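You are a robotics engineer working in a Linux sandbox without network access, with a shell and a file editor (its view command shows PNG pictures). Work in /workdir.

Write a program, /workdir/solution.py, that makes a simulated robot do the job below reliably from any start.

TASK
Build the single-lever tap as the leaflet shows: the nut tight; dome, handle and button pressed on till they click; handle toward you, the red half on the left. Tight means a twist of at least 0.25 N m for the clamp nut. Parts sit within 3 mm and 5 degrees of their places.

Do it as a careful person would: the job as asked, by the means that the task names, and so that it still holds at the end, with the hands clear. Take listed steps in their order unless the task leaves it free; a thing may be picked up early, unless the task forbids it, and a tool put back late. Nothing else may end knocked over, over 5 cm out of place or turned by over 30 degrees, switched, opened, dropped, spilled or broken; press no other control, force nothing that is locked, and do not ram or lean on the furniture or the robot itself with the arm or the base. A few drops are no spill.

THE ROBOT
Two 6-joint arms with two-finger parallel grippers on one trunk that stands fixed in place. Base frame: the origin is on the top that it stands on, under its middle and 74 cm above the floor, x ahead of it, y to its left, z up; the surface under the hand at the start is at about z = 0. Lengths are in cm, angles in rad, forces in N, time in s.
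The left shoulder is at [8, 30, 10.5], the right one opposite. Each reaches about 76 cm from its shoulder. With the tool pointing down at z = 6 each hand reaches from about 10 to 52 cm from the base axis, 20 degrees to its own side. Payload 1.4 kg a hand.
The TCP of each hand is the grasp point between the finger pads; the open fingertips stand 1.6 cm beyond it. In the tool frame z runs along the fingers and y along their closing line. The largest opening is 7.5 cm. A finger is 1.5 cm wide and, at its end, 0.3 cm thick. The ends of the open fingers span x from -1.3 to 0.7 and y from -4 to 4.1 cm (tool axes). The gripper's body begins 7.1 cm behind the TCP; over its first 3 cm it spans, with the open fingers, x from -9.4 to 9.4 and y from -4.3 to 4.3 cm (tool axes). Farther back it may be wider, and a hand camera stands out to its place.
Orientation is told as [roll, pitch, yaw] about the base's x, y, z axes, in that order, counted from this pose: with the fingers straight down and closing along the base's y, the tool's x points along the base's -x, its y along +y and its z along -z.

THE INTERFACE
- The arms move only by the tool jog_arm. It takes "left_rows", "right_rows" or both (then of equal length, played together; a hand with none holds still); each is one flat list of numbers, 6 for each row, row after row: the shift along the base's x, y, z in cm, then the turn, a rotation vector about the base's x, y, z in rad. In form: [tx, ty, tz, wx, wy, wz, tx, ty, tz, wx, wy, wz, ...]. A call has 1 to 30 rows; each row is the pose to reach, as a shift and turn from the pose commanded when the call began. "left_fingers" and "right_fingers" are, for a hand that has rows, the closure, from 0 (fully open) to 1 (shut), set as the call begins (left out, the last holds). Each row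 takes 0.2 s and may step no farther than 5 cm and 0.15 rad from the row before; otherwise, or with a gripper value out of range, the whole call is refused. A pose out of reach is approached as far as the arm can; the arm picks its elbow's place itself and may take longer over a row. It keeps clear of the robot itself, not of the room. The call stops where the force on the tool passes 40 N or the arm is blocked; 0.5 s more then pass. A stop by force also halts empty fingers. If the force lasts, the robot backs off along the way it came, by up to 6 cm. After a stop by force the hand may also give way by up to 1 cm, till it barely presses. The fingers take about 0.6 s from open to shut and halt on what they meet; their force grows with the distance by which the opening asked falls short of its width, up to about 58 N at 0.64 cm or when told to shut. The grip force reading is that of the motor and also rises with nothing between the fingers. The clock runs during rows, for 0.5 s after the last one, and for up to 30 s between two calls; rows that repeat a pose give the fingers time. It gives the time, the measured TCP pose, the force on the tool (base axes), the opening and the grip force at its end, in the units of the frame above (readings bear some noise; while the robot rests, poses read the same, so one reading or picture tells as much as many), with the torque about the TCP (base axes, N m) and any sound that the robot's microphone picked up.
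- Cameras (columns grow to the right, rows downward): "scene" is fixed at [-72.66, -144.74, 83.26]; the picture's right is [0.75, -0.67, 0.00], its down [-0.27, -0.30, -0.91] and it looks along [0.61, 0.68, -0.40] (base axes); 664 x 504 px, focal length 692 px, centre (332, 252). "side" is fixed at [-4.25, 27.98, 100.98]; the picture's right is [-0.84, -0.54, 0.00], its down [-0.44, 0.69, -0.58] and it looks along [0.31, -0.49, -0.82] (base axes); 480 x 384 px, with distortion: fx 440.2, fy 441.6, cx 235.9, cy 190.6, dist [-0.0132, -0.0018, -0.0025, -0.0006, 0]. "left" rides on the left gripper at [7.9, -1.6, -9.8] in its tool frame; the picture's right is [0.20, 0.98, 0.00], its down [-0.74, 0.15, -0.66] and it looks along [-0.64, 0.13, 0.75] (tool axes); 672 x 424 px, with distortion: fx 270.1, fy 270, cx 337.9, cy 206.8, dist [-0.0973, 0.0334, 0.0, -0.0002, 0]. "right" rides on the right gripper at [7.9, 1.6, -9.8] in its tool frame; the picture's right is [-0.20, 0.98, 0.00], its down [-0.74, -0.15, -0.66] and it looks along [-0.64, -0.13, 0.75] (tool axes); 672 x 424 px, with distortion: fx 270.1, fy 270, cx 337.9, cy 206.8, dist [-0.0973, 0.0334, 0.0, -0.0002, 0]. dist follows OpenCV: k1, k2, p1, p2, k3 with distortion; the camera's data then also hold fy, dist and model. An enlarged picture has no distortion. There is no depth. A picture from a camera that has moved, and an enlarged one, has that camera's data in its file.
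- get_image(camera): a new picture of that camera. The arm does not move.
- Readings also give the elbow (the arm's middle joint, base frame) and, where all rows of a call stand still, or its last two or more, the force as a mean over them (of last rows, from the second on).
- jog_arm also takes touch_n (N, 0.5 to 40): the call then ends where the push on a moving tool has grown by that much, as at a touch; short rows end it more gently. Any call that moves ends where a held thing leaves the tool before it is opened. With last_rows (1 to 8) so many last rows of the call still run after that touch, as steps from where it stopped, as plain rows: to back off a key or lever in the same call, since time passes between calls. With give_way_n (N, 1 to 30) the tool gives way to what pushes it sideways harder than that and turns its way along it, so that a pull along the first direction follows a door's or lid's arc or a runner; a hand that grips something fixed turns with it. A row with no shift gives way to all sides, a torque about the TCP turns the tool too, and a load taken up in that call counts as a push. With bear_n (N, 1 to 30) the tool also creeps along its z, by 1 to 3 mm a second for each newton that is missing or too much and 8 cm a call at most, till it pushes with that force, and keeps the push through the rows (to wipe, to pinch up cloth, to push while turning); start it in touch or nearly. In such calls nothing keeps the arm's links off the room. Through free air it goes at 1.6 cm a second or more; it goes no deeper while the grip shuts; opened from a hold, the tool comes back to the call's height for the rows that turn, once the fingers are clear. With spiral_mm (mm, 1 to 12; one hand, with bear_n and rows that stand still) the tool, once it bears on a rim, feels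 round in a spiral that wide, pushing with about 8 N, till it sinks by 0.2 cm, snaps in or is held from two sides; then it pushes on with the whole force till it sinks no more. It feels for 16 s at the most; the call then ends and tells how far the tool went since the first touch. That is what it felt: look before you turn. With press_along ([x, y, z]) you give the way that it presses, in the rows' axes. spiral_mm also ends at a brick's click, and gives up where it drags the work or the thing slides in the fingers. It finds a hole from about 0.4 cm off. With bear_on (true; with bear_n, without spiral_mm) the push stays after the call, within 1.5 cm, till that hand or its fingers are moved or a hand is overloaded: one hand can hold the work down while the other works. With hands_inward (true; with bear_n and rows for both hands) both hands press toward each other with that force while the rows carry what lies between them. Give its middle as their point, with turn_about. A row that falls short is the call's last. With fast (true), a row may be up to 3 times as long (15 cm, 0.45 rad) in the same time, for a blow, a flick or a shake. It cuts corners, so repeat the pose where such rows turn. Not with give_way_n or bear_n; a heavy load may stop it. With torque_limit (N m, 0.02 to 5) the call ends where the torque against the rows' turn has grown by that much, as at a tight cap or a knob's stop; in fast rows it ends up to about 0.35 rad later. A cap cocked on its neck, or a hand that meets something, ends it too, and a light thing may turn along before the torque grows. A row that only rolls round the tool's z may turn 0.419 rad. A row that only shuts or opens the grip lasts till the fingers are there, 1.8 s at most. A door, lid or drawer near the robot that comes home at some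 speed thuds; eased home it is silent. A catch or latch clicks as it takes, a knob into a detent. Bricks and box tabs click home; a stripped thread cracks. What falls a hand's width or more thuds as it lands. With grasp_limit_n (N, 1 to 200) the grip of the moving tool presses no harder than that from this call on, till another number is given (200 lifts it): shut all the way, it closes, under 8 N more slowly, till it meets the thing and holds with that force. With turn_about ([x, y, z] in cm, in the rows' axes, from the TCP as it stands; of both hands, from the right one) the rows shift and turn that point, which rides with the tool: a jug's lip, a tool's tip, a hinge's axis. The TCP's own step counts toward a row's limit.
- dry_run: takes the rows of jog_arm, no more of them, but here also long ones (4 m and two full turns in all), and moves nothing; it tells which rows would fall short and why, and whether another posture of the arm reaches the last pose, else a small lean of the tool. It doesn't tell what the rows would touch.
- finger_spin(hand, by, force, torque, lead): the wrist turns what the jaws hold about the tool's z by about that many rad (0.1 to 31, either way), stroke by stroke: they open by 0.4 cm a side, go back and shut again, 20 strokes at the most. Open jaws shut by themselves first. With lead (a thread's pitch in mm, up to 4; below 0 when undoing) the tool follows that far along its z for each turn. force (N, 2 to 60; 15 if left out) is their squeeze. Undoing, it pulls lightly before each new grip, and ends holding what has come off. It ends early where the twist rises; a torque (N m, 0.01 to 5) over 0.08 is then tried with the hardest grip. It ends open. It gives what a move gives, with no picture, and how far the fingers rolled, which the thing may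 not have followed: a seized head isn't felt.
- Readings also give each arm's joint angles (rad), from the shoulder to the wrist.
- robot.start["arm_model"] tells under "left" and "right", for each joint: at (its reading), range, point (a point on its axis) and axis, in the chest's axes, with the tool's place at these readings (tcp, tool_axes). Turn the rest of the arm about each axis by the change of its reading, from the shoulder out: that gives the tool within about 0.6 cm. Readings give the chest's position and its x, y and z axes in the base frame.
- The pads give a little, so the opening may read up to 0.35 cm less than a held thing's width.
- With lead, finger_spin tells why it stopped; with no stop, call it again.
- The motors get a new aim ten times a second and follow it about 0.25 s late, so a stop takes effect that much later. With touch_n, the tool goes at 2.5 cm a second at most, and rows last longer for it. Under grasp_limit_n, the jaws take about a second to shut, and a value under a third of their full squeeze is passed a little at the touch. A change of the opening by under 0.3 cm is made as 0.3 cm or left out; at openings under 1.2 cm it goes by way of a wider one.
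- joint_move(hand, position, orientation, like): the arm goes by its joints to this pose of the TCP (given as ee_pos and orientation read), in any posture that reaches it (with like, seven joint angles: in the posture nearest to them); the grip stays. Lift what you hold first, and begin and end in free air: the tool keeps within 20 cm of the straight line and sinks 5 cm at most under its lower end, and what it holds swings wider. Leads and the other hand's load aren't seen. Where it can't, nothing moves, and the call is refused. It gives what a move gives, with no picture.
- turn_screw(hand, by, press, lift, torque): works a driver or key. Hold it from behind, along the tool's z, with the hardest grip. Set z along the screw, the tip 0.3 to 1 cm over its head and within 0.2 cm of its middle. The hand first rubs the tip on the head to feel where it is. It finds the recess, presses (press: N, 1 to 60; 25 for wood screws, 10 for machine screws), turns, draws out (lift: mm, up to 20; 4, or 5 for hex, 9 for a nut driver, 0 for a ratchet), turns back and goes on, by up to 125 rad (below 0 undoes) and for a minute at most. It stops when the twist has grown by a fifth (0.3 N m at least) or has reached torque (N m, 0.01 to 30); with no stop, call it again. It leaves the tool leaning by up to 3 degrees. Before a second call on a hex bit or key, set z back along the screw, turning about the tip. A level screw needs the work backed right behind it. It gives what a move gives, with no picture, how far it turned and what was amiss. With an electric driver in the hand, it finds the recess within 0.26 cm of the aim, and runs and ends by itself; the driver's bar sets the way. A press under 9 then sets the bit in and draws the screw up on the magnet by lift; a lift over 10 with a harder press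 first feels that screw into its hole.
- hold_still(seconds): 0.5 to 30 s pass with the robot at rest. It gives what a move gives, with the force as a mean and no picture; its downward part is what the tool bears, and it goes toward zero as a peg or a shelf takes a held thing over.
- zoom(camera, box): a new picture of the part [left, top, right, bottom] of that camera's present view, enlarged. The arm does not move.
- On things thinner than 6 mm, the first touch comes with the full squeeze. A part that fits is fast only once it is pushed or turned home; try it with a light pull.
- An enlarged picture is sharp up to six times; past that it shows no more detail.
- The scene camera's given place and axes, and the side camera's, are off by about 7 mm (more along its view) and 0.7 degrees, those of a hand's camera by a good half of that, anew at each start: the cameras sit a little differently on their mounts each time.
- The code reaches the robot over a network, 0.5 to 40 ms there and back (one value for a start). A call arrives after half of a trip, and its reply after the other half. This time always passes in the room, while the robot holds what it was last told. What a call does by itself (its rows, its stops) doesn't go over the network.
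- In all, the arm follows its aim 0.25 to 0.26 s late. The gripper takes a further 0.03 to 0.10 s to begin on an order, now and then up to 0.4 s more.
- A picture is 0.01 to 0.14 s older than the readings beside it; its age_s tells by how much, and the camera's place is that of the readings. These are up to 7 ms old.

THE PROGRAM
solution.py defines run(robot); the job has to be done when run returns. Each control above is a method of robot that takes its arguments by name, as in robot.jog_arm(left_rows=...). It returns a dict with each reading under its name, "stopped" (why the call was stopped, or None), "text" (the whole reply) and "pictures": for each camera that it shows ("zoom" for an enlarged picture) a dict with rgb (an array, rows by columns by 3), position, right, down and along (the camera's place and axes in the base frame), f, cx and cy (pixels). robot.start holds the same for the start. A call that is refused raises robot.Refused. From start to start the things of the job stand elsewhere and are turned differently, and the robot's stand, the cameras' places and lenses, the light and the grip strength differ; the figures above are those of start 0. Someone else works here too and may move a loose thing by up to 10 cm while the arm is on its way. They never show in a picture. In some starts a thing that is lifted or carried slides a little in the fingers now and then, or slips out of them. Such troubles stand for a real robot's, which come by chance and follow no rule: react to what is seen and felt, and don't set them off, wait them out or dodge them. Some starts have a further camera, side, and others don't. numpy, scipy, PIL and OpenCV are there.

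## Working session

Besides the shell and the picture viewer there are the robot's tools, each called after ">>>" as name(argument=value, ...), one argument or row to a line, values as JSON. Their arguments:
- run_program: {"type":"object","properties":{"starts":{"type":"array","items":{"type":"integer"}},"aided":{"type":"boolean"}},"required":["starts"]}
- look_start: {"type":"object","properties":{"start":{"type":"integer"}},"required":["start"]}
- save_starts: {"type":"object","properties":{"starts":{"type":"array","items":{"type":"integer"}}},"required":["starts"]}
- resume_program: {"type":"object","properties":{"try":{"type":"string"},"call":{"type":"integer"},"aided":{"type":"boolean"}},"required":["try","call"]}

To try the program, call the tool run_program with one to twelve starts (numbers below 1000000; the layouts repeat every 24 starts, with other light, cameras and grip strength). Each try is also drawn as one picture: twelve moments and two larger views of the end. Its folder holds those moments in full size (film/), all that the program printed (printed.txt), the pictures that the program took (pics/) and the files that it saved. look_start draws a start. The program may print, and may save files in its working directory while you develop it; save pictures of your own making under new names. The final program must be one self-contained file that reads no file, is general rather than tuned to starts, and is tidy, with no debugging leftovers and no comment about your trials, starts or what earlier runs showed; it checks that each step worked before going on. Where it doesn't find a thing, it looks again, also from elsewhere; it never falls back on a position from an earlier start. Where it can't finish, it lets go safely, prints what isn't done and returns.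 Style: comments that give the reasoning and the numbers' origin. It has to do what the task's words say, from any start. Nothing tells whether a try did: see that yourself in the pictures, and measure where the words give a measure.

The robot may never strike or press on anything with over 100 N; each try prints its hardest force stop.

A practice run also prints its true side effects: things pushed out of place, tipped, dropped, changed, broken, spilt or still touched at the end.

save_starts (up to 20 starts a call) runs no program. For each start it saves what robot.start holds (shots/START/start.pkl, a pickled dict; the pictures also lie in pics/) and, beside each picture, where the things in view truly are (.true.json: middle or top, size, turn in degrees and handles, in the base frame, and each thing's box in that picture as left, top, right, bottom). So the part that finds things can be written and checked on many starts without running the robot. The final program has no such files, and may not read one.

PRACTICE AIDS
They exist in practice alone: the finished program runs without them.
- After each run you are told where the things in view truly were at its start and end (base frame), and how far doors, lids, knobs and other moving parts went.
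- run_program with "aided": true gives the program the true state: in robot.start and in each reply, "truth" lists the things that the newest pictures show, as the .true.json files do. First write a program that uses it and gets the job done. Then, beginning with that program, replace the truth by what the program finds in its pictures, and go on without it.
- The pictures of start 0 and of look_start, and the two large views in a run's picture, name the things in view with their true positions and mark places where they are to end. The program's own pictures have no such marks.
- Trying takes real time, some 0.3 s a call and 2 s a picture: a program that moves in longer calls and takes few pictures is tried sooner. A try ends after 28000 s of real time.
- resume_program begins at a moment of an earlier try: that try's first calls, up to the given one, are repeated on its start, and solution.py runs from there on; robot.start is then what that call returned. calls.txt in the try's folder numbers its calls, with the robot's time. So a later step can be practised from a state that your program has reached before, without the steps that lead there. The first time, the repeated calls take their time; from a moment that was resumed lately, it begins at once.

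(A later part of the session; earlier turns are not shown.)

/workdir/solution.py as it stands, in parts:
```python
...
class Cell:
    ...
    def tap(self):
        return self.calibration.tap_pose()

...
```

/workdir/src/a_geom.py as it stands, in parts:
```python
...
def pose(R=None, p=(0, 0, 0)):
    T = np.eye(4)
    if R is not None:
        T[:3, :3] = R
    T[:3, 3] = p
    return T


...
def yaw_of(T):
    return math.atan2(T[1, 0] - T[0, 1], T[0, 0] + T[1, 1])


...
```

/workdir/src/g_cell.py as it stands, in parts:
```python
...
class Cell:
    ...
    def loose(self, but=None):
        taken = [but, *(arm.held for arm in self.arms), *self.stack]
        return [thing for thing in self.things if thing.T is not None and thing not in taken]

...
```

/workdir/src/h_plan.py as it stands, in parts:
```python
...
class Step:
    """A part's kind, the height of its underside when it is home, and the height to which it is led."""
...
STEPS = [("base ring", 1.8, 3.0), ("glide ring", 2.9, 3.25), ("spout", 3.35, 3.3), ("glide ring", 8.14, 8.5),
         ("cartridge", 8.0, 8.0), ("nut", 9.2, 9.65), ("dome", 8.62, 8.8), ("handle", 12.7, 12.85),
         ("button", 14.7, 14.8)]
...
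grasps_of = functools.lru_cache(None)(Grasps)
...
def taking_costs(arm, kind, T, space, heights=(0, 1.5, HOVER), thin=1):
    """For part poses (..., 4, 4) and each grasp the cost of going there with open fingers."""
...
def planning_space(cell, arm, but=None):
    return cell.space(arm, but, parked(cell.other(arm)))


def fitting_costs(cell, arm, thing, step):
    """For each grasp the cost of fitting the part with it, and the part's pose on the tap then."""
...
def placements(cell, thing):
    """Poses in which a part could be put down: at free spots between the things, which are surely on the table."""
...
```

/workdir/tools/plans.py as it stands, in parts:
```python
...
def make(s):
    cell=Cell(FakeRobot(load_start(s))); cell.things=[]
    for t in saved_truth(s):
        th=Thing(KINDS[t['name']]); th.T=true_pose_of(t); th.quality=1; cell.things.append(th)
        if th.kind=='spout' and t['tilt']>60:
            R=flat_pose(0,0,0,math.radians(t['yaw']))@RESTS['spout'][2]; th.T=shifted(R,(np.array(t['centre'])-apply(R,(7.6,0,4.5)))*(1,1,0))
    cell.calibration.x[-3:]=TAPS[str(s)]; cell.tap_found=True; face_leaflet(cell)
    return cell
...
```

```bash
cd /workdir; cat src/i_find.py src/j_survey.py
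```

```text
# -------------------------------------------------------------- finding things
# What things stand on; these two are never explained away.
TABLE, BOARD = PAPER + 1, PAPER + 2
# How each kind comes to rest, apart from its turn about the upright. The spout sits on its peg,
# stands on its hub and its nose, or lies on either side.
RESTS = {kind: [np.eye(4)] for kind in SOLIDS}
RESTS["glide ring"] = [pose(p=(0, 0, 1.6))]
RESTS["spout"] = [pose(p=(0, 0, 1.2)), pose(rot([0, 0.35, 0]), (0, 0, 0.94))] + [
    pose(rot([side * math.pi / 2, 0, 0]) @ rot([0, 0, -0.1 * side]), (0, 0, 2.75)) for side in (1, -1)]
USUAL = {kind: len(rests) for kind, rests in RESTS.items()}
# The further rests are tried only for a thing that has gone from its place.
RESTS["glide ring"].append(np.eye(4))
# The rests in which a part may be put down on the bare table.
SET_DOWN = {kind: [np.eye(4)] for kind in PARTS}
SET_DOWN["spout"] = RESTS["spout"][1:2]
ROUND = ("base ring", "glide ring", "nut", "dome")
# Things that look the same after half a turn.
TWOFOLD = ("tap", "ribbed board")


def rest_of(kind, T):
    return int(np.argmin([norm((T - rest)[2] * (1, 1, 1, 0.2)) for rest in RESTS[kind]]))


def at_rest(kind, T):
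    """The pose without the height and tilt that a fit's errors gave it."""
    if kind == "spout":
        return T
    rest = RESTS[kind][rest_of(kind, T)]
    return flat_pose(T[0, 3], T[1, 3], 0, yaw_of(T @ inv(rest))) @ rest


def ramp(x, none, full):
    return np.clip((x - none) / (full - none), 0, 1)


def colour_maps(view):
    """For each material how much each pixel looks like it, 0 to 1.

    The measures are log(red/green) and log(blue/green); the limits lie between the clusters that
    the materials form in them. The teal table serves as the reference for cast and brightness.
    """
    red, green, blue = np.log(view.smooth + 8).transpose(2, 0, 1)
    u, v = red - green, blue - green
    teal = (u < -0.2) & (np.abs(v - 0.04) < 0.15)
    cast, level = (np.median(v[teal]) - 0.04, np.median(green[teal])) if teal.sum() > 500 else (0, 4.7)
    u, v, light = u + cast, v - cast, green - level
    yellow = -v - 1.7 * u
    maps = {TABLE: ramp(u, -0.07, -0.15) * ramp(np.abs(v - 0.04), 0.2, 0.12),
            BLUE: ramp(v, 0.18, 0.3), RED: ramp(u + np.minimum(v, 0), 0.15, 0.3),
            BRASS: ramp(yellow, 0.06, 0.18) * ramp(v, -0.12, -0.22),
            WOOD: ramp(v, -0.07, -0.15) * ramp(u, 0, 0.05) * ramp(yellow, 0.25, 0.12)}
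    coloured = np.maximum.reduce([maps[m] for m in (BLUE, RED, BRASS, WOOD)])
    maps[CHROME] = (1 - maps[TABLE]) * (1 - 0.8 * coloured)
    maps[WHITE] = (1 - maps[TABLE]) * (1 - coloured) * ramp(light, 0.1, 0.45)
    maps[PAPER] = (1 - maps[TABLE]) * (1 - 0.5 * coloured) * ramp(light, -0.5, 0.1)
    maps[YELLOW], maps[BOARD] = np.maximum(maps[BRASS], maps[WOOD]), maps[WOOD]
    return maps


def silhouette(view, bodies, grow):
    """The pixels that (shape, pose in the camera's axes) bodies cover, and `grow` more round them."""
    mask = np.zeros(view.rgb.shape[:2], np.uint8)
    for shape, A in bodies:
        corners = apply(A, shape.vertices)[shape.quads]
        for quad in np.round(view.pixels(corners[corners[..., 2].min(1) > 0.5])).astype(np.int32):
            cv2.fillConvexPoly(mask, quad, 1)
    return cv2.dilate(mask, np.ones((2 * grow + 1,) * 2)) > 0


def spread_out(points, count):
    """`count` of the points, each taken as far as may be from those before it."""
    chosen, far = [], np.full(len(points), np.inf)
    for _ in range(count):
        chosen.append(points[far.argmax()])
        far = np.minimum(far, np.linalg.norm(points - chosen[-1], axis=1))
    return np.array(chosen)


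_templates = {}


def template(kind, rest):
    """Groups (material, points): the thing's own materials, then a band of the ground round it.

    A point of the surface lies within the outline from every side, so one template serves all
    views. Of chrome only the top counts, for its sides mirror the table. A point of the band has
    two heights: the thing may hide its foot or its top, but never both.
    """
    if (kind, rest) not in _templates:
        shape, T = shape_of(kind, 24), RESTS[kind][rest]
        P, face = shape.surface_points(math.sqrt(shape.areas.sum() / 3000))
        P, material, up = apply(T, P), shape.material[face], shape.normals[face] @ T[2, :3]
        shown = (up > np.where(np.isin(material, (CHROME, WOOD)), 0.5, -0.5)) & ~np.isin(material, (BLACK, YELLOW))
        tree = cKDTree(P[:, :2])
        # Of a board, only what is clear of the things that stand on it.
        covered = np.array([P[column, 2].max() for column in tree.query_ball_point(P[:, :2], 0.35)]) > P[:, 2] + 0.3
        shown &= (P[:, 2] < 12) & ~(covered & (material == WOOD))
        # A lever, a tube or a peg is a group of its own, so that it can't be missing unnoticed.
        key = 2 * material + (face >= shape.main_faces)
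        keys = np.unique(key[shown])
        groups = [(k // 2, spread_out(P[shown & (key == k)], 40 // len(keys))[:, None]) for k in keys]
        if kind == "leaflet":
            # Only the table beside and behind its corners tells it from the foot of a wall.
            bands = [[(x, y, 0) for x in (1.5, 3) for y in range(-20, 21, 5)],
                     [(x, y, 0) for x in (-1, -3, -5) for y in (-28, -24, 24, 28)]]
            groups += [(TABLE, np.array(band, float)[:, None]) for band in bands]
        else:
            band = 0.6 + 0.06 * shape.radius
            x, y = (np.arange(P[:, k].min() - 2 * band, P[:, k].max() + 2 * band, band / 3) for k in (0, 1))
            around = np.stack(np.meshgrid(x, y), -1).reshape(-1, 2)
            around = spread_out(around[np.abs(tree.query(around)[0] - band) < band / 4], 32)
            heights = [P[column, 2] for column in tree.query_ball_point(around, 2 * band)]
            pairs = np.array([[(*p, z.min()), (*p, z.max())] for p, z in zip(around, heights)])
            groups.append((BOARD if (kind, rest) == ("glide ring", 0) else TABLE, pairs))
        _templates[kind, rest] = groups
    return _templates[kind, rest]


def borne_out(groups, evidence_at):
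    """For each group of a template how well the evidence bears it out, 0 to 1; what is hidden gives 0.5."""
    means = np.array([sum(functools.reduce(np.maximum, [evidence_at(material, p) for p in pair]) for pair in points)
                      / len(points) for material, points in groups])
    return np.maximum(0.5 + 0.5 * means, 0)


class Sight:
    """What one picture says about the table's top: evidence for each material, from -1 to 1.

    Pixels that the robot hides, or that a known thing explains, say 0.
    """
    RANGE = 85.0

    def __init__(self, view):
        self.view, maps = view, colour_maps(view)
        free = ~silhouette(view, view.blockers, 3)
        self.evidence = {m: ((2 * p - 1) * free).astype(np.float32) for m, p in maps.items()}
        # Teal things in the room are small beside the table.
        teal = cv2.morphologyEx(((maps[TABLE] > 0.5) & free).astype(np.uint8), cv2.MORPH_OPEN, np.ones((5, 5)))
        _, labels, stats, _ = cv2.connectedComponentsWithStats(teal)
        areas = np.r_[0, stats[1:, cv2.CC_STAT_AREA]]
        v, u = np.nonzero((areas > max(0.1 * areas.max(), 500))[labels][::3, ::3])
        self.table_pixels = 3 * np.stack([u, v], 1).astype(np.int32)
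        # Beyond the table's outline the walls look like chrome and the floor like wood.
        over = np.zeros(free.shape, np.uint8)
        if len(u):
            cv2.fillConvexPoly(over, cv2.convexHull(self.table_pixels), 1)
        for m in (CHROME, WHITE, WOOD, RED):
            self.evidence[m] = np.where(over, self.evidence[m], np.minimum(self.evidence[m], 0))

    def table_points(self):
        P = self.view.on_level(self.table_pixels, 0)
        return P[np.linalg.norm(P - self.view.eye, axis=1) < self.RANGE, :2]

    def explain(self, shape, T):
        """Takes a found thing out of the evidence for its own materials."""
        body, own = (shape, inv(self.view.T) @ T), set(shape.material)
        mask, pale = silhouette(self.view, [body], 2), {CHROME, WHITE}
        for m, evidence in self.evidence.items():
            if m in (TABLE, BOARD):
                evidence[mask] = np.maximum(evidence[mask], 0.3)
            elif m in own or PAPER in own or m in pale and own & pale or m == PAPER:
                evidence[mask] = np.minimum(evidence[mask], 0)
        self.view.blockers.append(body)

    def explained(self):
        return [(shape, self.view.T @ A) for shape, A in self.view.blockers[2:]]

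    def agreement(self, kind, T):
        rest = rest_of(kind, T)
        T = T @ inv(RESTS[kind][rest])

        def evidence_at(material, point):
            uv = self.view.project(apply(T, point))
            return self.evidence[material][round(uv[1]), round(uv[0])] if self.view.inside(uv, 0) else 0.0
        shares = borne_out(template(kind, rest), evidence_at)
        return math.sqrt(shares.mean() * shares.min())

    def candidates(self, kind, rest, count, near=None, reach=None):
        """The likeliest poses of a kind on the table, or within `reach` of the place `near`."""
        view, shape, points = self.view, shape_of(kind, 24), self.table_points()
        if len(points) < 50:
            return []
        step = 0.3 if shape.radius < 2 else 0.5 if shape.radius < 8 else 0.7 if shape.radius < 20 else 1.5
        hull = cv2.convexHull(points.astype(np.float32))[:, 0]
        lo, hi = hull.min(0) - 4, hull.max(0) + 4
        if near is not None:
            lo, hi = np.maximum(lo, near[:2] - reach), np.minimum(hi, near[:2] + reach)
        if (hi - lo).min() < 2 * step:
            return []
        nx, ny = ((hi - lo) / step).astype(int)
        pad = int(2.2 * shape.radius / step) + 8
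        allowed = cv2.fillConvexPoly(np.zeros((ny, nx), np.uint8), np.round((hull - lo) / step).astype(np.int32), 1)
        allowed = cv2.dilate(allowed, np.ones((int(8 / step),) * 2))
        K = np.array([[view.f, 0, view.centre[0]], [0, view.f, view.centre[1]], [0, 0, 1]])
        A, levels = inv(view.T), {}

        def from_above(material, cell):
            """For each place on the grid the evidence at a point that lies `cell` steps off it."""
            i, j, h = cell
            if (material, h) not in levels:
                H = K @ np.c_[A[:3, :2] * step, apply(A, np.append(lo - pad * step, h * step))]
                levels[material, h] = cv2.warpPerspective(self.evidence[material], H, (nx + 2 * pad, ny + 2 * pad),
                                                          flags=cv2.INTER_LINEAR | cv2.WARP_INVERSE_MAP)
            return levels[material, h][pad + j:pad + j + ny, pad + i:pad + i + nx]

        turns = 1 if kind in ROUND else 12 if shape.radius < 5 else 48
        yaws = np.arange(turns // (1 + (kind in TWOFOLD))) * 2 * math.pi / turns
        groups = template(kind, rest)
        votes = allowed * np.array([
            borne_out([(m, np.round(points @ rot([0, 0, yaw]).T / step).astype(int).tolist()) for m, points in groups],
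                      from_above).prod(0) for yaw in yaws]) ** (1 / len(groups))
        found, apart = [], int(max(2.5, 0.25 * shape.radius) / step)
        for _ in range(count):
            k, j, i = np.unravel_index(votes.argmax(), votes.shape)
            if votes[k, j, i] < 0.55:
                break
            found.append(flat_pose(*(lo + step * np.array([i, j])), 0, yaws[k]) @ RESTS[kind][rest])
            votes[:, max(j - apart, 0):j + apart + 1, max(i - apart, 0):i + apart + 1] = 0
        return found
# ------------------------------------------------------------- looking around
# Large things first: once they are explained, their pieces can't pass for small ones.
STAGES = [("tap",), ("leaflet",), ("peg board", "ribbed board"), ("spout",), ("glide ring",),
          ("base ring", "nut", "dome", "handle", "cartridge", "button")]


def freedom_of(kind, shift=1.5):
    """How far a thing may be from its guessed rest; the spout may lie on other things."""
    if kind == "spout":
        return spread((shift, shift, 0.6), 0.08, 0.12)
    return spread((shift, shift, 0.03), 0.004, 0.15)


def rated(sight, kind, fit):
    """Gives a fit its quality: mainly from its edges, less for wrong colours or for showing only in part."""
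    # Wood before wood and chrome that mirrors the table leave some edges faint even in a right fit.
    edges = fit.score / {"ribbed board": 0.85, "dome": 0.92, "spout": 0.92}.get(kind, 1) * min(fit.count / 40, 1)
    fit.kind, fit.colour = kind, sight.agreement(kind, fit.T)
    colours = ramp(fit.colour, 0.35, 0.5) * (0.8 + 0.2 * ramp(fit.colour, 0.5, 0.8))
    shown = min(fit.share / (0.3 if kind == "leaflet" else 0.75), 1)
    fit.quality = edges * shown * colours - 0.004 * fit.surprise
    if norm(fit.T[:3, 3] - sight.view.eye) > 65 and kind != "leaflet":
        # From so far a tube or a rib is a few pixels, and a nearer look may overrule this one.
        fit.quality = min(fit.quality, Thing.SURE - 0.03)
    return fit


def variants(kind, T):
    """Poses near T from which a fit would not get to each other by itself."""
    if kind == "tap":
        return [T @ flat_pose(0, 0, 0, a) for a in np.arange(12) * math.pi / 12]
    if kind == "spout":
        return [T @ pose(rot([0, pitch, yaw])) for pitch in (0, -0.1, 0.1) for yaw in (0, -0.1, 0.1)]
    return [T]


def offers(cell, arm, sight, kind, rests):
    """The two best fits of a kind in a whole picture, or three where two are to be found."""
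    fits = [rated(sight, kind, refine([sight.view], shape_of(kind, 24), T, cell.doubt(arm, T, freedom_of(kind)),
                                      (10, 7, 5, 3, 2)))
            for rest in range(rests) for T in sight.candidates(kind, rest, 3)]
    fits = [fit for fit in fits if fit.quality * ramp(fit.colour, 0.1, 0.7) > (0.3 if kind == "tap" else 0.42)]
    return sorted(fits, key=lambda fit: -fit.quality * fit.colour)[:2 + (kind == "glide ring")]


def colour_match(view, maps, shape, T):
    """The sum of the evidence (-1 to 1) at the shown points of a shape's painted faces, and their number."""
    P, face = shape.surface_points(shape.radius / 22)
    A = inv(view.T) @ T
    C, material = apply(A, P), shape.material[face]
    shown = shape.facing(inv(A)[:3, 3])[face] & np.isin(material, (BRASS, WOOD, BLUE, RED, YELLOW))
    shown &= view.inside(view.pixels(C))
    shown[shown] = ~view.hidden(C[shown], [(shape, A), *view.blockers])
    u, v = np.round(view.pixels(C[shown])).astype(int).T
    # The cartridge's rib is small and all that tells its turn, so it counts threefold.
    return sum((2 * maps[m][v, u] - 1)[material[shown] == m].sum() * (3 if m == YELLOW else 1)
               for m in set(material[shown])), len(u)


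def examine(cell, arm, kind, T, others, shift=1.5):
    """Fits a thing in an enlarged picture. Colours tell how the cartridge and the button are turned."""
    shape = shape_of(kind)
    view = arm.look(apply(T, shape.middle), shape.radius + 1.5)
    view.blockers += [(other, inv(view.T) @ B) for other, B in others]
    fit = search(view, shape, variants(kind, T), cell.doubt(arm, T, freedom_of(kind, shift)), keep=3)
    if kind in ("cartridge", "button"):
        maps, turns = colour_maps(view), [flat_pose(0, 0, 0, a) for a in np.arange(36) * math.pi / 18]
        match = np.array([total - count for total, count in
                          (colour_match(view, maps, shape_of(kind, 24), fit.T @ turn) for turn in turns)])
        likely = [turns[k] for k in np.argsort(-match)[:9] if match[k] >= match.max() - 12]
        fit = max((refine([view], shape, fit.T @ turn, cell.doubt(arm, T @ turn, freedom_of(kind, shift)),
                          (10, 7, 5, 3, 2), prior=T @ turn) for turn in likely), key=lambda f: f.score)
    fit.view = view
    return fit


def blur(cell, arm, T):
    """By how many cm the arm's errors may misplace a thing at T beside the tap: twice their deviation."""
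    return 2 * math.sqrt(cell.doubt(arm, T, 0, cell.tap_found).diagonal()[:3].max())


def check_known(cell, arm, sight):
    """Explains the things that are where they were; one whose place is bare counts as lost."""
    view = sight.view
    if cell.tap_found:
        shape, others = cell.tap_shapes()
        fit = search(view, shape, [cell.tap], cell.doubt(arm, cell.tap, CLAMPED, True), others)
        total, count = colour_match(view, colour_maps(view), shape, fit.T)
        if fit.score > 0.6 and fit.count > 80 and fit.surprise < 30 and total > 0.3 * count > 25:
            cell.learn(arm, view, fit, CLAMPED, True)
        for body in [(shape, cell.tap), *others]:
            sight.explain(*body)
    for thing in sorted(cell.loose(), key=lambda t: -shape_of(t.kind, 24).radius):
        shape = shape_of(thing.kind, 24)
        middle = apply(inv(view.T) @ thing.T, shape.middle)
        if not thing.sure or not view.inside(view.pixels(middle), -view.f * shape.radius / max(middle[2], 5)):
            continue
        doubt = cell.doubt(arm, thing.T, freedom_of(thing.kind, max(thing.blur, 0.6)))
        fit = rated(sight, thing.kind, search(view, shape, [thing.T], doubt, keep=1))
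        now = blur(cell, arm, thing.T)
        if fit.quality > 0.5:
            sight.explain(shape, fit.T)
            if fit.quality > Thing.SURE and now < thing.blur + 0.2 and norm(middle) < 25 + 4 * shape.radius:
                thing.T, thing.blur = at_rest(thing.kind, fit.T), now
        elif norm(middle) < 45 and now < 2 and sight.agreement(thing.kind, thing.T) < 0.3:
            thing.quality = 0.0
        else:
            sight.explain(shape, thing.T)


def scan(cell, arm, thorough=False):
    """Takes a picture where the arm stands, and places all that it shows of the missing things."""
    sight = Sight(arm.look())
    check_known(cell, arm, sight)
    for stage in STAGES:
        missing = [thing for thing in cell.things if not thing.sure and thing.kind in stage]
        rests = {t.kind: len(RESTS[t.kind]) if thorough or t.T is not None and not t.quality else USUAL[t.kind]
                 for t in missing}
        if stage == ("tap",) and not cell.tap_found:
            rests = {"tap": 1}
        before, others = sight.view.T, sight.explained()
        fits = [rated(sight, kind, examine(cell, arm, kind, at_rest(kind, offer.T), others))
                for kind in rests for offer in offers(cell, arm, sight, kind, rests[kind])]
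        for fit in sorted(fits, key=lambda fit: -fit.quality):
            T = sight.view.T @ inv(before) @ fit.T
            same = [t for t in cell.loose() if t.kind == fit.kind and norm(gap(t.T, T)[:3]) < 3.5]
            thing = min((t for t in same or missing if t in missing and t.kind == fit.kind),
                        key=lambda t: t.quality, default=None)
            sure = fit.quality >= Thing.SURE
            if thing is None:
                wanted = fit.kind == "tap" and sure and not cell.tap_found
            else:
                wanted = sure or fit.quality > 0.5 and all(norm(T[:3, 3] - p) > 4 for p in thing.refuted)
            if not wanted or sight.agreement(fit.kind, T) < 0.8 * fit.colour:
                continue
            if sure and sight.view.T is before and stage in STAGES[:3]:
                T = cell.learn(arm, fit.view, fit, freedom_of(fit.kind))
                sight.view.T = fit.view.T
            if thing is None:
                cell.calibration.set_tap(arm, T)
                cell.tap_found = True
            else:
                missing.remove(thing)
                if fit.quality > thing.quality:
                    thing.T, thing.quality, thing.blur = at_rest(fit.kind, T), fit.quality, blur(cell, arm, T)
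            sight.explain(shape_of(fit.kind, 24), T)
    return sight.view


def face_leaflet(cell):
    """The leaflet faces whoever works here and has the wall behind it: that gives the tap's front.
    The tap is clamped square to the bench, so its board gives the wall's direction."""
    leaflet = next(thing for thing in cell.things if thing.kind == "leaflet")
    if cell.tap_found and leaflet.quality and not cell.begun:
        if cell.tap[:3, 0] @ leaflet.T[:3, 0] < 0:
            cell.calibration.x[-1] += math.pi
        # The leaflet's stand is 19.3 cm deep; cable ducts stand out from the wall some 3 cm farther.
        rear = apply(inv(cell.tap) @ leaflet.T, [(-19.3, -21, 0), (-19.3, 21, 0)])[:, 0].min()
        cell.walls = [cuboid((rear - 100, -200, -10), (rear + 3, 200, 200), cell.tap)]


def stance(arm, heading, out, height, lean):
    q = arm.kin.inverse(tool_pose((arm.kin.base[0] + out, arm.kin.base[1], height), 0, lean))[0]
    return np.r_[heading, q[1:]]


def outlooks(cell, arm, centre):
    """Postures to look from. Till the wall is known the arm stays drawn in and turns only inward."""
    headings = -arm.side * np.arange(-2.1 if cell.walls else 0, 2.5, 0.3)
    qs = [stance(arm, h, *s) for h in headings for s in ((17, 21.5, 0.3), (16, 17.5, 0.0))]
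    if cell.walls:
        bearing = math.atan2(*(centre[:2] - arm.kin.base)[::-1])
        for turn, back in itertools.product((-1.2, -0.6, 0, 0.6, 1.2), (0, 10, 20)):
            place = flat_pose(*centre[:2], 20, bearing + turn) @ pose(p=(-back, 0, 0))
            q, margin = arm.kin.inverse(tool_pose(place[:3, 3], bearing + turn, 0.1))
            qs += [q] * int(margin > 0.05)
    qs = np.array(qs)
    return qs[room(arm, qs, hand_balls(0), cell.space(arm)) > 2.5]


def shown_by(arm, q, spots):
    """How well the camera shows each spot from a posture, 0 to 1; the shut fingers hide a wedge."""
    C = apply(inv(arm.true_pose(q) @ arm.mount), spots)
    x, y = (C[:, :2] / np.maximum(C[:, 2:], 1)).T
    shown = (np.abs(x) < 1.1) & (np.abs(y) < 0.66) & (np.abs(x) > 0.08 + 0.6 * (y + 0.05)) | (
        (np.abs(x) < 0.5) & (y > -0.66) & (y < -0.25))
    return shown * ramp(np.linalg.norm(C, axis=1), 85, 30)


def survey(cell, wanted, tries):
    """Looks from wherever most of the unseen table shows, till the wanted things are found."""
    spots = np.stack(np.meshgrid(np.arange(-18, 90, 4.0), np.arange(-90, 91, 4.0), [1.0]), -1).reshape(-1, 3)
    unseen, used = np.ones(len(spots)), []
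    for count in range(tries):
        face_leaflet(cell)
        # What lies partly under something else never scores well, so the bar sinks as the search goes on.
        missing = [thing for thing in wanted if thing.quality < max(0.64 - 0.02 * max(count - 2, 0), 0.5)]
        if cell.tap_found and not missing:
            break
        gone = [thing.T[:3, 3] for thing in missing if thing.T is not None and thing.kind != "leaflet"]
        # The parts lie round the tap; a moved or dropped one lies near where it was.
        centre, reach = (gone[0], 12) if gone else (cell.tap[:3, 3], 28) if cell.tap_found else ((35, 0, 0), 50)
        worth = unseen / (1 + (np.linalg.norm(spots - centre, axis=1) / (reach + 3 * count)) ** 4)
        worth *= Space(cell.walls).distance(spots) > 0 if cell.walls else 1
        choices = [((worth * shown_by(arm, q, spots)).sum() / (1 + 0.2 * norm(q - arm.read_angles())), arm, q)
                   for arm in cell.arms if arm.held is None for q in outlooks(cell, arm, centre)
                   if not any(arm is a and norm(q - p) < 0.1 for a, p in used)]
        if not choices:
            break
        _, arm, q = max(choices, key=lambda choice: choice[0])
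        used.append((arm, q))
        try:
            travel(arm, q, fingers=1.0)
        except Setback:
            continue
        view = scan(cell, arm, thorough=count >= 8)
        C = apply(inv(view.T), spots)
        C[:, 2] = np.maximum(C[:, 2], 1)
        unseen *= 1 - 0.8 * shown_by(arm, q, spots) * ~view.hidden(C, view.blockers)
    face_leaflet(cell)


def wake_up(cell):
    """Draws both hands up and in without turning the arms, which is safe whatever stands about."""
    for arm in cell.arms:
        if arm.fit_mount(cell.robot.start["pictures"][arm.name]) < 0.6:
            arm.fit_mount(cell.call("get_image", camera=arm.name)["pictures"][arm.name])
        q = arm.kin.inverse(arm.aim)[0]
        up = arm.kin.inverse(shifted(arm.aim, (-1.5, 0, 4)))[0]
        arm.run(path_through(arm, [q, up, tucked(arm, q[0])], 3.2)[0], fingers=1.0)
    for arm in cell.arms:
        scan(cell, arm)
```

```bash
cd /workdir; cat exp/dev.py exp/p2.py exp/p3.py exp/s2.py; cat tools/sv.py tools/lib.py tools/build.py tools/ov.py tools/mont.py
```

```text
import pickle, os, time, sys, json, glob
np.set_printoptions(precision=2,suppress=True,linewidth=200)
START=int(os.getcwd().split('start')[-1].split('_')[0]) if 'start' in os.getcwd() else 0
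_out=open('out.txt','w'); _S={'n':0,'k':0,'cell':None}
def say(*a):
    c=_S['cell']; print('[%d %.0fs]'%(_S['n'],c.readings['clock'] if c else 0),*a,file=_out,flush=True)
def g6(d): return np.r_[d[:3],np.degrees(d[3:])].round(2)
_call=Cell.call
def call(self,name,**k):
    _S['cell']=self; r=_call(self,name,**k); _S['n']+=1
    if 'truth' in r: _S['truth']=r['truth']
    extra=[l for l in r['text'].splitlines() if not l.startswith(('left_','right_','chest','clock','left joints','right joints'))]
    if extra and name not in('zoom','get_image'): say('  TEXT',name,' | '.join(extra)[:300])
    return r
Cell.call=call
def overlay(view,bodies,tag):
    im=view.rgb.copy()
    for sh,T in bodies:
        e=view.edge_points(sh,T,4)
        for (u,v) in e['uv']:
            im[int(v+.5),int(u+.5)]=(255,0,255)
    _S['k']+=1; cv2.imwrite('o%03d_%03d_%s.jpg'%(_S['k'],_S['n'],tag),im[...,::-1],[cv2.IMWRITE_JPEG_QUALITY,92])
def logged(name,show):
    f=globals()[name]
    def g(*a,**k):
        r=f(*a,**k); show(r,*a,**k); return r
    globals()[name]=g
def keep(view,sh,f,name,text=''):
    say('   fit',name,'score %.2f n %d surprise %.0f'%(f.score,f.count,f.surprise),g6(gap(f.T,f.prior)),text,'o%d'%(_S['k']+1))
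    overlay(view,[(sh,f.T)],name.replace(' ',''))
def miss(kind,T):
    c=lambda T: apply(T,(7.6,0,4.5)) if kind=='spout' else apply(T,(7,0,0)) if kind=='peg board' else T[:3,3]
    L=[true_pose_of(t) for t in saved_truth(START) if KINDS[t['name']]==kind]
    if not L: return 0,0
    B=min(L,key=lambda B:norm(c(B)-c(T)))
    if kind=='spout' and abs(B[2,2])<.5: return norm((c(B)-c(T))[:2]),math.degrees(tilt_of(T)-tilt_of(B))
    return norm((c(B)-c(T))[:2]),math.degrees(wrap(math.atan2(T[1,0],T[0,0])-math.atan2(B[1,0],B[0,0])))
_search=search; _S['quiet']=0
def search(view,shape,poses,covariance,others=(),keep_=2,**k):
    f=_search(view,shape,poses,covariance,others,k.get('keep',keep_))
    if not _S['quiet']: keep(view,shape,f,next((k[0] for k,s in _shapes.items() if s is shape),'tap'))
    return f
def quiet(name):
    f=globals()[name]
    def g(*a,**k):
        _S['quiet']+=1
        try: return f(*a,**k)
        finally: _S['quiet']-=1
    globals()[name]=g
quiet('examine'); quiet('check_known')
logged('rated',lambda f,sight,kind,fit: hasattr(f,'view') and keep(f.view,shape_of(kind),f,kind,'col %.2f share %.2f EX q %.2f range %.0f off %.1f yaw %.0f'%(f.colour,f.share,f.quality,norm(f.T[:3,3]-f.view.eye),*miss(kind,f.T))))
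logged('offers',lambda r,cell,arm,sight,kind,rests: r and say('   offers',kind,['%.2f/%.2f off %.0f'%(f.quality,f.colour,miss(kind,f.T)[0]) for f in r]))
def _known(r,cell,arm,sight): _S['sight']=sight
logged('check_known',_known)
def _scan(r,cell,arm,**k):
    v=_S['sight'].view; b=v.blockers; v.blockers=b[:2]
    overlay(v,[(sh,v.T@A) for sh,A in b[2:]],'scan')
    say('SCAN',arm.name,arm.read_angles(),'trusted',_S['sight'].trusted,'missing',[t.kind for t in cell.things if not t.sure],'o%d'%_S['k'])
logged('scan',_scan)
KINDS={'base ring':'base ring','glide ring':'glide ring','tap spout':'spout','tap cartridge':'cartridge','clamp nut':'nut','dome cover':'dome','tap handle':'handle','red and blue button':'button','single-lever tap leaflet':'leaflet','peg board':'peg board','ribbed board':'ribbed board'}
def true_pose_of(t):
    k=KINDS[t['name']]; c=np.array(t['centre']); yaw=math.radians(t['yaw'])
    if k=='leaflet': return flat_pose(c[0],c[1],0,yaw)@flat_pose(0,-9.65,0,-math.pi/2)
    if k=='peg board': return flat_pose(c[0],c[1],0,yaw)@flat_pose(7,0,0,math.pi)
    if k=='ribbed board': return flat_pose(c[0],c[1],0,yaw)
    R=rot([0,0,yaw-math.pi/2])
    if k=='spout':
        R=R@rot([0,math.radians(t['tilt']),0]); return pose(R,c-R@[7.6,0,4.5])
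    if k=='handle': c=c-R@[3.1,0,0]
    return pose(R,(c[0],c[1],t['foot_top_z'][0]))
def saved_truth(s):
    T={}
    for f in glob.glob(f'/workdir/shots/{s%24}/pics/*.true.json'):
        for t in json.load(open(f))['things']: T[(t['name'],tuple(t['centre']))]=t
    return list(T.values())
def show_truth(name=''):
    for t in _S.get('truth',[]):
        if name in t['name']: say('   TRUE',t['name'],t['centre'],'yaw',t['yaw'],'tilt',t['tilt'],t['foot_top_z'])
import io
class _P(pickle.Pickler):
    def persistent_id(self,o):
        if isinstance(o,type) and globals().get(o.__name__) is o: return ('cls',o.__name__)
        if o is _S.get('robot'): return ('robot',)
class _U(pickle.Unpickler):
    def persistent_load(self,p): return globals()[p[1]] if p[0]=='cls' else _S['robot']
def checkpoint(tag,state):
    with open('ck_%s.pkl'%tag,'wb') as f: _P(f).dump((state,_S['n'],_S['cell'].readings['clock']))
    say('CHECKPOINT',tag,'call',_S['n'])
def resumed(robot):
    """the state of the checkpoint named in /workdir/resume.txt, if this is a resumed try"""
    _S['robot']=robot
    if robot.start.get('clock',1)==0: return None
    state,_S['n'],clock=_U(open('/workdir/'+open('/workdir/resume.txt').read().strip(),'rb')).load()
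    return state
TAPS={0:(36.8,-25.6,180),9:(36.5,19.45,136)}
def begin(robot):
    cell=Cell(robot); _S['cell']=cell
    for a in cell.arms: a.fit_mount(robot.start['pictures'][a.name])
    cell.things=[Thing(KINDS[t['name']],true_pose_of(t),.5) for t in saved_truth(START)]
    x,y,a=TAPS[START%24]; cell.calibration.set_tap(flat_pose(x,y,0,math.radians(a)))
    L=[t.T for t in cell.things if t.kind=='leaflet'][0]; c=apply(L,(-19.3,0,0)); a=round(yaw_of(L)/(math.pi/4))*math.pi/4
    cell.walls=[cuboid((-50,-200,-10),(0,200,200),flat_pose(c[0],c[1],0,a))]
    return cell
def study(cell,arm):
    h=math.atan2(*(cell.tap[:2,3]-arm.kin.base)[::-1])
    for dy,lean in ((0,.25),(-1.0,.15),(1.0,.15)):
        T=tool_pose(cell.tap[:3,3]+[-2.5*math.cos(h+dy),-2.5*math.sin(h+dy),14.5],h+dy,lean)
        if arm.kin.inverse(T)[1]<.03: say('skip'); continue
        travel(arm,T); cell.measure_tap(arm,arm.look()); say('tap',cell.calibration.x[-3:])
def pick(cell,thing,seat):
    for k in range(4):
        plan=choose_plan(cell,thing,seat); arm=plan.arm; park(cell.other(arm))
        say('plan',thing.kind,arm.name,round(plan.cost,2),'lean',round(math.asin(-plan.grasp[2,0]),2),arm.kin.inverse(thing.T@plan.grasp))
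        travel(arm,shifted(thing.T@plan.grasp,HOVER*UP),fingers=1-wide_opening(thing.kind)/7.55)
        sh=shape_of(thing.kind); view=arm.look(apply(thing.T,sh.middle),sh.radius+1.5)
        fit=cell.measure(arm,view,sh,[thing.T],spread((thing.doubt,thing.doubt,.03 if thing.kind!='spout' else .3),.003 if thing.kind!='spout' else .05,.1))
        if not fit: raise Setback('not seen')
        d=gap(fit.T,thing.T); thing.T=fit.T
        if norm(d[:3])<1.2: break
    T=thing.T@plan.grasp
    arm.settle(shifted(T,2.0*UP),.15); arm.settle(T,.08,4)
    say('at grasp',g6(gap(arm.true_pose(),T)))
    arm.set_opening(0); say('opening',arm.opening,arm.reading('grasp_force'),g6(gap(arm.true_pose(),T)))
    arm.held,arm.in_hand=thing,inv(arm.true_pose())@thing.T
    arm.line(shifted(T,HOVER*UP),5)
    cell.measure_held(arm,arm.look(apply(arm.true_pose()@arm.in_hand,sh.middle),min(sh.radius,5)+1)); show_truth(thing.kind)
    say('opening',arm.opening)
    return plan
def goal(cell,plan,z,turn=0): return cell.tap@flat_pose(0,0,z-plan.target[2,3],turn)@plan.target
def at(cell,arm,plan,z,turn=0): return goal(cell,plan,z,turn)@inv(arm.in_hand)
def see(cell,arm,z):
    view=arm.look(cell.tap[:3,3]+z*UP,4.5)
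    cell.measure_held(arm,view,.5); cell.measure_tap(arm,view)
def align(cell,arm,plan,z,tol=.07):
    for k in range(4):
        see(cell,arm,z-.5)
        d=gap(arm.true_pose()@arm.in_hand,goal(cell,plan,z)); say('align',z,g6(d))
        if norm(d[:2])<tol and abs(d[2])<.2 and norm(d[3:5])<.012 and abs(d[5])<.02: return
        T=at(cell,arm,plan,z); q=arm.angles(T)
        arm.run([*arm.line_commands(T,4)[:-1],*(q+arm.tremor(q,np.linspace(1,0,10)))]); arm.aim=arm.read_pose()
def state(cell,arm,plan,tag):
    P=inv(cell.tap)@arm.true_pose()@arm.in_hand
    say(tag,'z %.2f'%P[2,3],g6(gap(P,shifted(plan.target,(P[2,3]-plan.target[2,3])*UP))),'W',arm.wrench(),'F',arm.reading('ft_force'),arm.reading('wrist_torque'),'op',arm.opening)
    return P[2,3]
def play(cell,arm,plan,zs,Fs,turns=0,tr=.8,**o):
    zs,Fs,turns=np.broadcast_arrays(zs,Fs,turns)
    qs=np.array([arm.angles(at(cell,arm,plan,z,t),F) for z,F,t in zip(zs,Fs,turns)]); qs=np.r_[qs,qs[-1:],qs[-1:]]; n=len(qs)
    return arm.run(qs+arm.tremor(qs[0],tr*np.minimum(np.arange(n)[::-1]/4,1)),**o)
def engage(cell,arm,plan,entry):
    for attempt in range(4):
        align(cell,arm,plan,entry+.4)
        z=state(cell,arm,plan,'before')
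        play(cell,arm,plan,np.r_[np.linspace(z,entry-.1,5),[entry-.1]*6],np.r_[[0]*5,1,2,3,4,4,4]); z=state(cell,arm,plan,'engaged?')
        if z<entry-.35: return z
        see(cell,arm,z); z=state(cell,arm,plan,'stuck'); show_truth(arm.held.kind)
        arm.line(at(cell,arm,plan,entry+.4),3)
    raise Setback('no entry')
def put(cell,thing,seat,plan):
    arm=plan.arm; part=PARTS[thing.kind]; top=stack_top(cell)
    travel(arm,at(cell,arm,plan,top+1.5))
    if top>part.entry+.1:
        align(cell,arm,plan,top+.5,.12)
    z=engage(cell,arm,plan,part.entry)
    low=max(seat,2.9)
    play(cell,arm,plan,np.linspace(z,z-.3,4),0); see(cell,arm,z); z=state(cell,arm,plan,'on')
    play(cell,arm,plan,np.linspace(z,low,int((z-low)/.5)+3),0); z=state(cell,arm,plan,'down')
    if low==seat: play(cell,arm,plan,[low]*4,[2,4,4,4]); z=state(cell,arm,plan,'push4')
    return z
def release(cell,arm,thing,plan,z):
    arm.run([arm.angles(at(cell,arm,plan,z))]*2)
    see(cell,arm,z+1); z=state(cell,arm,plan,'end'); show_truth(thing.kind)
    T=arm.true_pose()
    arm.set_opening(min(PARTS[thing.kind].width+1.4,7.5)); arm.held=None; thing.fitted=True
    cell.stack.append((thing,plan.target))
    arm.line(shifted(T,max(stack_top(cell)+3-T[2,3],3)*UP),5)
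    show_truth(thing.kind)
def portraits(cell,arm):
    h=math.atan2(*(cell.tap[:2,3]-arm.kin.base)[::-1]); top=stack_top(cell); k=0
    for dy,lean,back,up in ((0,.35,2.5,3),(-1.1,.3,3.5,3),(1.1,.3,3.5,3),(0,.75,7,-1)):
        T=tool_pose(cell.tap[:3,3]+[-back*math.cos(h+dy),-back*math.sin(h+dy),top+up],h+dy,lean)
        try:
            if arm.kin.inverse(T)[1]<.03: raise Setback('reach')
            travel(arm,T,fingers=0)
        except Setback as e: say('skip',e); continue
        cell.measure_tap(arm,arm.look(cell.tap[:3,3]+(top/2+1.5)*UP,top/2+.5)); say('portrait',_S['k'])
def run(robot):
    st=resumed(robot)
    if st: cell=_S['cell']=st['cell']; cell.readings=robot.start
    else:
        cell=begin(robot)
        arm=min(cell.arms,key=lambda a:norm(a.kin.base-cell.tap[:2,3]))
        for a in cell.arms: a.line(shifted(a.true_pose(),1.5*UP))
        study(cell,arm); portraits(cell,arm)
    for i in range(len(cell.stack),6):
        kind,seat=STEPS[i]
        checkpoint('step%d'%i,dict(cell=cell))
        thing=[t for t in cell.loose() if t.kind==kind][0]
        plan=pick(cell,thing,seat); arm=plan.arm
        if kind=='nut':
            travel(arm,at(cell,arm,plan,stack_top(cell)+1.5)); align(cell,arm,plan,stack_top(cell)+.5,.12)
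            checkpoint('nut',dict(cell=cell,plan=plan)); return
        z=put(cell,thing,seat,plan)
        release(cell,arm,thing,plan,z)
        if i>=2: portraits(cell,arm)
def run(robot):
    st=resumed(robot); cell=_S['cell']=st['cell']; cell.readings=robot.start; plan=st['plan']; arm=plan.arm; _S['n']=319
    thing=arm.held; arm.held=None; thing.fitted=True; cell.stack.append((thing,flat_pose(0,0,9.2))); arm.aim=arm.read_pose()
    cell.stack[2]=(cell.stack[2][0],pose(rot([0,.031,.028]),(-.07,0,3.37)))
    arm.settle(shifted(arm.true_pose(),1*UP),.2)
    portraits(cell,arm)
    for i in range(6,9):
        kind,seat=STEPS[i]
        checkpoint('step%d'%i,dict(cell=cell))
        thing=[t for t in cell.loose() if t.kind==kind][0]
        plan=pick(cell,thing,seat); arm=plan.arm; part=PARTS[kind]; top=stack_top(cell)
        travel(arm,at(cell,arm,plan,top+1.5))
        if top>part.entry+.1: align(cell,arm,plan,top+.5,.15)
        align(cell,arm,plan,part.entry+.4); checkpoint('over%d'%i,dict(cell=cell,plan=plan))
        z=state(cell,arm,plan,'before')
        play(cell,arm,plan,np.r_[np.linspace(z,part.entry-.1,5),[part.entry-.1]*6],np.r_[[0]*5,1,2,3,4,4,4]); z=state(cell,arm,plan,'engaged?')
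        see(cell,arm,z); show_truth(kind)
        for k in range(5):
            play(cell,arm,plan,np.linspace(z,z-.8,5),0); z0=z; z=state(cell,arm,plan,'down')
            if z>z0-.4: break
        see(cell,arm,z); z=state(cell,arm,plan,'seen'); show_truth(kind)
        for F in (5,8,12,16,20,25,30):
            n=len(cell.sounds); play(cell,arm,plan,[z]*3,F,tr=.5); state(cell,arm,plan,'push %d'%F)
            if len(cell.sounds)>n: break
        see(cell,arm,z); show_truth(kind)
        play(cell,arm,plan,[seat]*4,np.linspace(F,0,4),tr=0); z=state(cell,arm,plan,'eased')
        release(cell,arm,thing,plan,z)
        portraits(cell,arm)
def run(robot):
    cell=Cell(robot); _S['cell']=cell; t0=time.process_time()
    try: wake_up(cell); survey(cell,cell.things)
    except Setback as e: say('FAILED',e)
    say('RESULT cpu %.0f'%(time.process_time()-t0),'tap',cell.calibration.x[-3:],'walls',[(round(math.degrees(yaw_of(w[0]))),round(float(w[0][:3,0]@w[0][:3,3]-w[1][0]))) for w in cell.walls],
        ' '.join('%s %.1f/%.0f'%(t.kind[:5],*miss(t.kind,t.T)) for t in cell.things if t.T is not None))
import sys; sys.path.insert(0,'/workdir/tools')
from lib import *
def load_survey(s):
    f=sorted(glob.glob(f'/workdir/runs/*_start{s}/survey.pkl'))[-1]
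    return pickle.load(open(f,'rb'))
if __name__=='__main__':
    s=int(sys.argv[1]); st,log=load_survey(s)
    ims=[p['rgb'][::-1,::-1] for c,t,p,r in log if t==sys.argv[2]]
    print([(c,t) for c,t,p,r in log])
    H,W=ims[0].shape[:2]; cols=3
    while len(ims)%cols: ims.append(ims[0]*0)
    M=np.vstack([np.hstack(ims[i:i+cols]) for i in range(0,len(ims),cols)])
    Image.fromarray(M).save('/tmp/m.png')
src=open('/workdir/exp/dev.py').read()
exec(src[src.index('KINDS='):src.index('def show_truth')])
class FakeRobot:
    def __init__(s,start): s.start=start
def survey_views(s,tags='AB',cal=True):
    """yields (cell, arm, tag, view) with the cell's readings set to those of the picture"""
    st,log=load_survey(s); cell=Cell(FakeRobot(st))
    for a in cell.arms: a.fit_mount(st['pictures'][a.name])
    for c,t,p,r in log:
        if t not in tags: continue
        cell.readings=r; arm=cell.arms[c=='right']; T=arm.true_pose(); cell.calibration.fade(arm,1.)
        cell.robot.get_image=lambda camera,p=p: dict(pictures={camera:p},text='')
        yield cell,arm,t,arm.look()
import glob,json,pickle,sys,os,time
for _p in sorted(glob.glob('/workdir/src/*.py')):
    exec(compile(open(_p).read(),_p,'exec'))
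sys.path.insert(0,'/workdir/tools')
from mont import mont
from PIL import Image
np.set_printoptions(precision=3,suppress=True,linewidth=170)
def load_start(s): return pickle.load(open(f'/workdir/shots/{s}/start.pkl','rb'))
def load_truth(s):
    T={}
    for f in glob.glob(f'/workdir/shots/{s}/pics/*.true.json'):
        for t in json.load(open(f))['things']: T[(t['name'],tuple(t['centre']))]=t
    return list(T.values())
def load_pic(f):
    d=json.load(open(f[:-4]+'.json')); d['rgb']=np.array(Image.open(f).convert('RGB')); return d
import sys,glob
parts=sorted(glob.glob('/workdir/src/*.py'))
if len(sys.argv)>1:
    parts=[p for p in parts if not p.endswith('z_run.py')]+sys.argv[1:]
open('/workdir/solution.py','w').write('\n\n'.join(open(p).read().rstrip('\n')+'\n' for p in parts))
import sys,glob; sys.path.insert(0,'/workdir/tools')
from mont import mont
run=sys.argv[1]; fs=[]
for a in sys.argv[4:]:
    s,o=a.split(':'); fs+=glob.glob(f'/workdir/runs/{run}_start{s}/o{int(o):03d}_*.jpg')
mont(fs,'/tmp/m.png',int(sys.argv[2]),float(sys.argv[3]))
import sys
from PIL import Image, ImageDraw
def mont(files,out,cols=3,scale=1.0,label=True):
    ims=[Image.open(f).convert('RGB') if isinstance(f,str) else Image.fromarray(f) for f in files]
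    w=int(max(i.size[0] for i in ims)*scale);h=int(max(i.size[1] for i in ims)*scale)
    rows=(len(ims)+cols-1)//cols
    W=Image.new('RGB',(w*cols,h*rows))
    for k,i in enumerate(ims):
        i=i.resize((int(i.size[0]*scale),int(i.size[1]*scale)),Image.LANCZOS)
        if label and isinstance(files[k],str): ImageDraw.Draw(i).text((2,2),'/'.join(files[k].split('/')[-3:]).replace('/pics',''),fill=(255,255,0))
        W.paste(i,((k%cols)*w,(k//cols)*h))
    W.save(out)
if __name__=='__main__':
    mont(sys.argv[4:],sys.argv[1],int(sys.argv[2]),float(sys.argv[3]))
```

```bash
cd /workdir; cat > /tmp/t10.py <<'EOF'
import sys; sys.path.insert(0,'/workdir/tools')
from plans import *
for s in (11,13):
    cell=make(s)
    for row in STEPS[:4]:
        step=Step(*row); th=[t for t in cell.loose() if t.kind==step.kind][0]; cell.stack[th]=pose(p=(0,0,step.seat))
    step=Step(*STEPS[4]); th=[t for t in cell.loose() if t.kind=='cartridge'][0]
    g=grasps_of('cartridge'); print(s,len(g.G),th.T[:2,3],math.degrees(yaw_of(th.T)),cell.tap[:2,3])
    lean=np.arcsin(-g.G[:,2,0]); ang=np.degrees(np.arctan2(g.G[:,1,1],g.G[:,0,1]))-90
    for arm in cell.arms:
        c,_=fitting_costs(cell,arm,th,step); t=taking_costs(arm,'cartridge',th.T,planning_space(cell,arm))
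        print(arm.name,'fit',[(round(lean[i],2),round(ang[i]),round(c[i],1)) for i in np.flatnonzero(np.isfinite(c))][:40])
        print(arm.name,'take',[(round(lean[i],2),round(ang[i]),round(t[i],1)) for i in np.flatnonzero(np.isfinite(t))][:40])
    print(len(placements(cell,th)), sorted(set(map(tuple,placements(cell,th)[:,:2,3].round()))))
    print(cell.arms[0].kin.limits)
EOF
python /tmp/t10.py | sed 's/np.float64//g'
```

```text
11 134 [ 24.1 -11.1] 164.00000000000003 [ 36.92 -14.47]
left fit [((0.6), -225, (1.5)), ((0.72), -225, (1.4)), ((0.72), -210, (1.5)), ((0.72), -195, (1.8)), ((0.82), -225, (1.6)), ((0.82), -210, (1.7))]
left take []
right fit [((-0.3), -30, (2.3)), ((-0.15), -30, (2.3)), ((0.12), -210, (2.1)), ((0.12), -195, (1.8)), ((0.12), -180, (1.7)), ((0.12), -165, (1.6)), ((0.12), -150, (1.5)), ((0.12), -135, (1.6)), ((0.24), -225, (2.0)), ((0.24), -210, (1.4)), ((0.24), -195, (1.2)), ((0.24), -180, (1.1)), ((0.24), -165, (1.0)), ((0.24), -150, (1.0)), ((0.24), -135, (1.0)), ((0.36), -225, (1.8)), ((0.36), -210, (1.2)), ((0.36), -195, (1.1)), ((0.36), -180, (1.0)), ((0.36), -165, (0.9)), ((0.36), -150, (0.9)), ((0.36), -135, (0.9)), ((0.48), -225, (1.7)), ((0.48), -210, (1.3)), ((0.48), -195, (1.1)), ((0.48), -180, (1.0)), ((0.48), -165, (1.0)), ((0.48), -150, (0.9)), ((0.48), -135, (1.0)), ((0.6), -225, (1.9)), ((0.6), -210, (1.4)), ((0.6), -195, (1.2)), ((0.6), -180, (1.1)), ((0.6), -165, (1.1)), ((0.6), -150, (1.1)), ((0.6), -135, (1.1)), ((0.72), -225, (2.1)), ((0.72), -210, (1.6)), ((0.72), -195, (1.4)), ((0.72), -180, (1.6))]
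right take []
96 [((6.0), (-16.0)), ((6.0), (18.0)), ((10.0), (12.0)), ((12.0), (-10.0)), ((12.0), (4.0)), ((12.0), (22.0)), ((22.0), (-12.0)), ((34.0), (6.0))]
[[-2.583  3.019]
 [-1.536  2.059]
 [ 0.035  3.054]
 [-1.536  1.536]
 [ 0.035  3.107]
 [-2.059  2.059]]
13 134 [22.8 -5.7] 91.0 [35.83 -5.51]
left fit [((0.36), -225, (1.1)), ((0.36), -210, (1.2)), ((0.36), -195, (1.7)), ((0.48), -225, (1.0)), ((0.48), -210, (1.0)), ((0.48), -195, (1.1)), ((0.48), -180, (1.5)), ((0.6), -225, (1.1)), ((0.6), -210, (1.1)), ((0.6), -195, (1.2)), ((0.6), -180, (1.4)), ((0.72), -225, (1.3)), ((0.72), -210, (1.3)), ((0.72), -195, (1.4)), ((0.72), -180, (1.7)), ((0.72), -165, (2.0)), ((0.82), -225, (1.6)), ((0.82), -210, (1.6))]
left take []
right fit [((-0.3), -30, (2.5)), ((-0.3), -15, (3.0)), ((-0.15), -30, (2.9)), ((0.24), -195, (1.8)), ((0.24), -180, (1.3)), ((0.24), -165, (1.2)), ((0.24), -150, (1.1)), ((0.24), -135, (1.1)), ((0.36), -210, (2.1)), ((0.36), -195, (1.3)), ((0.36), -180, (1.1)), ((0.36), -165, (1.0)), ((0.36), -150, (0.9)), ((0.36), -135, (0.9)), ((0.48), -210, (1.8)), ((0.48), -195, (1.2)), ((0.48), -180, (1.1)), ((0.48), -165, (1.0)), ((0.48), -150, (1.0)), ((0.48), -135, (0.9)), ((0.6), -210, (1.8)), ((0.6), -195, (1.3)), ((0.6), -180, (1.2)), ((0.6), -165, (1.1)), ((0.6), -150, (1.1)), ((0.6), -135, (1.1)), ((0.72), -210, (1.9)), ((0.72), -195, (1.6)), ((0.72), -180, (1.6)), ((0.72), -165, (1.4)), ((0.72), -150, (1.3)), ((0.72), -135, (1.3)), ((0.82), -210, (2.2)), ((0.82), -150, (1.6)), ((0.82), -135, (1.6))]
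right take []
96 [((8.0), (14.0)), ((10.0), (-12.0)), ((14.0), (-6.0)), ((14.0), (10.0)), ((18.0), (4.0)), ((22.0), (-2.0)), ((22.0), (10.0)), ((34.0), (12.0))]
[[-2.583  3.019]
 [-1.536  2.059]
 [ 0.035  3.054]
 [-1.536  1.536]
 [ 0.035  3.107]
 [-2.059  2.059]]
```

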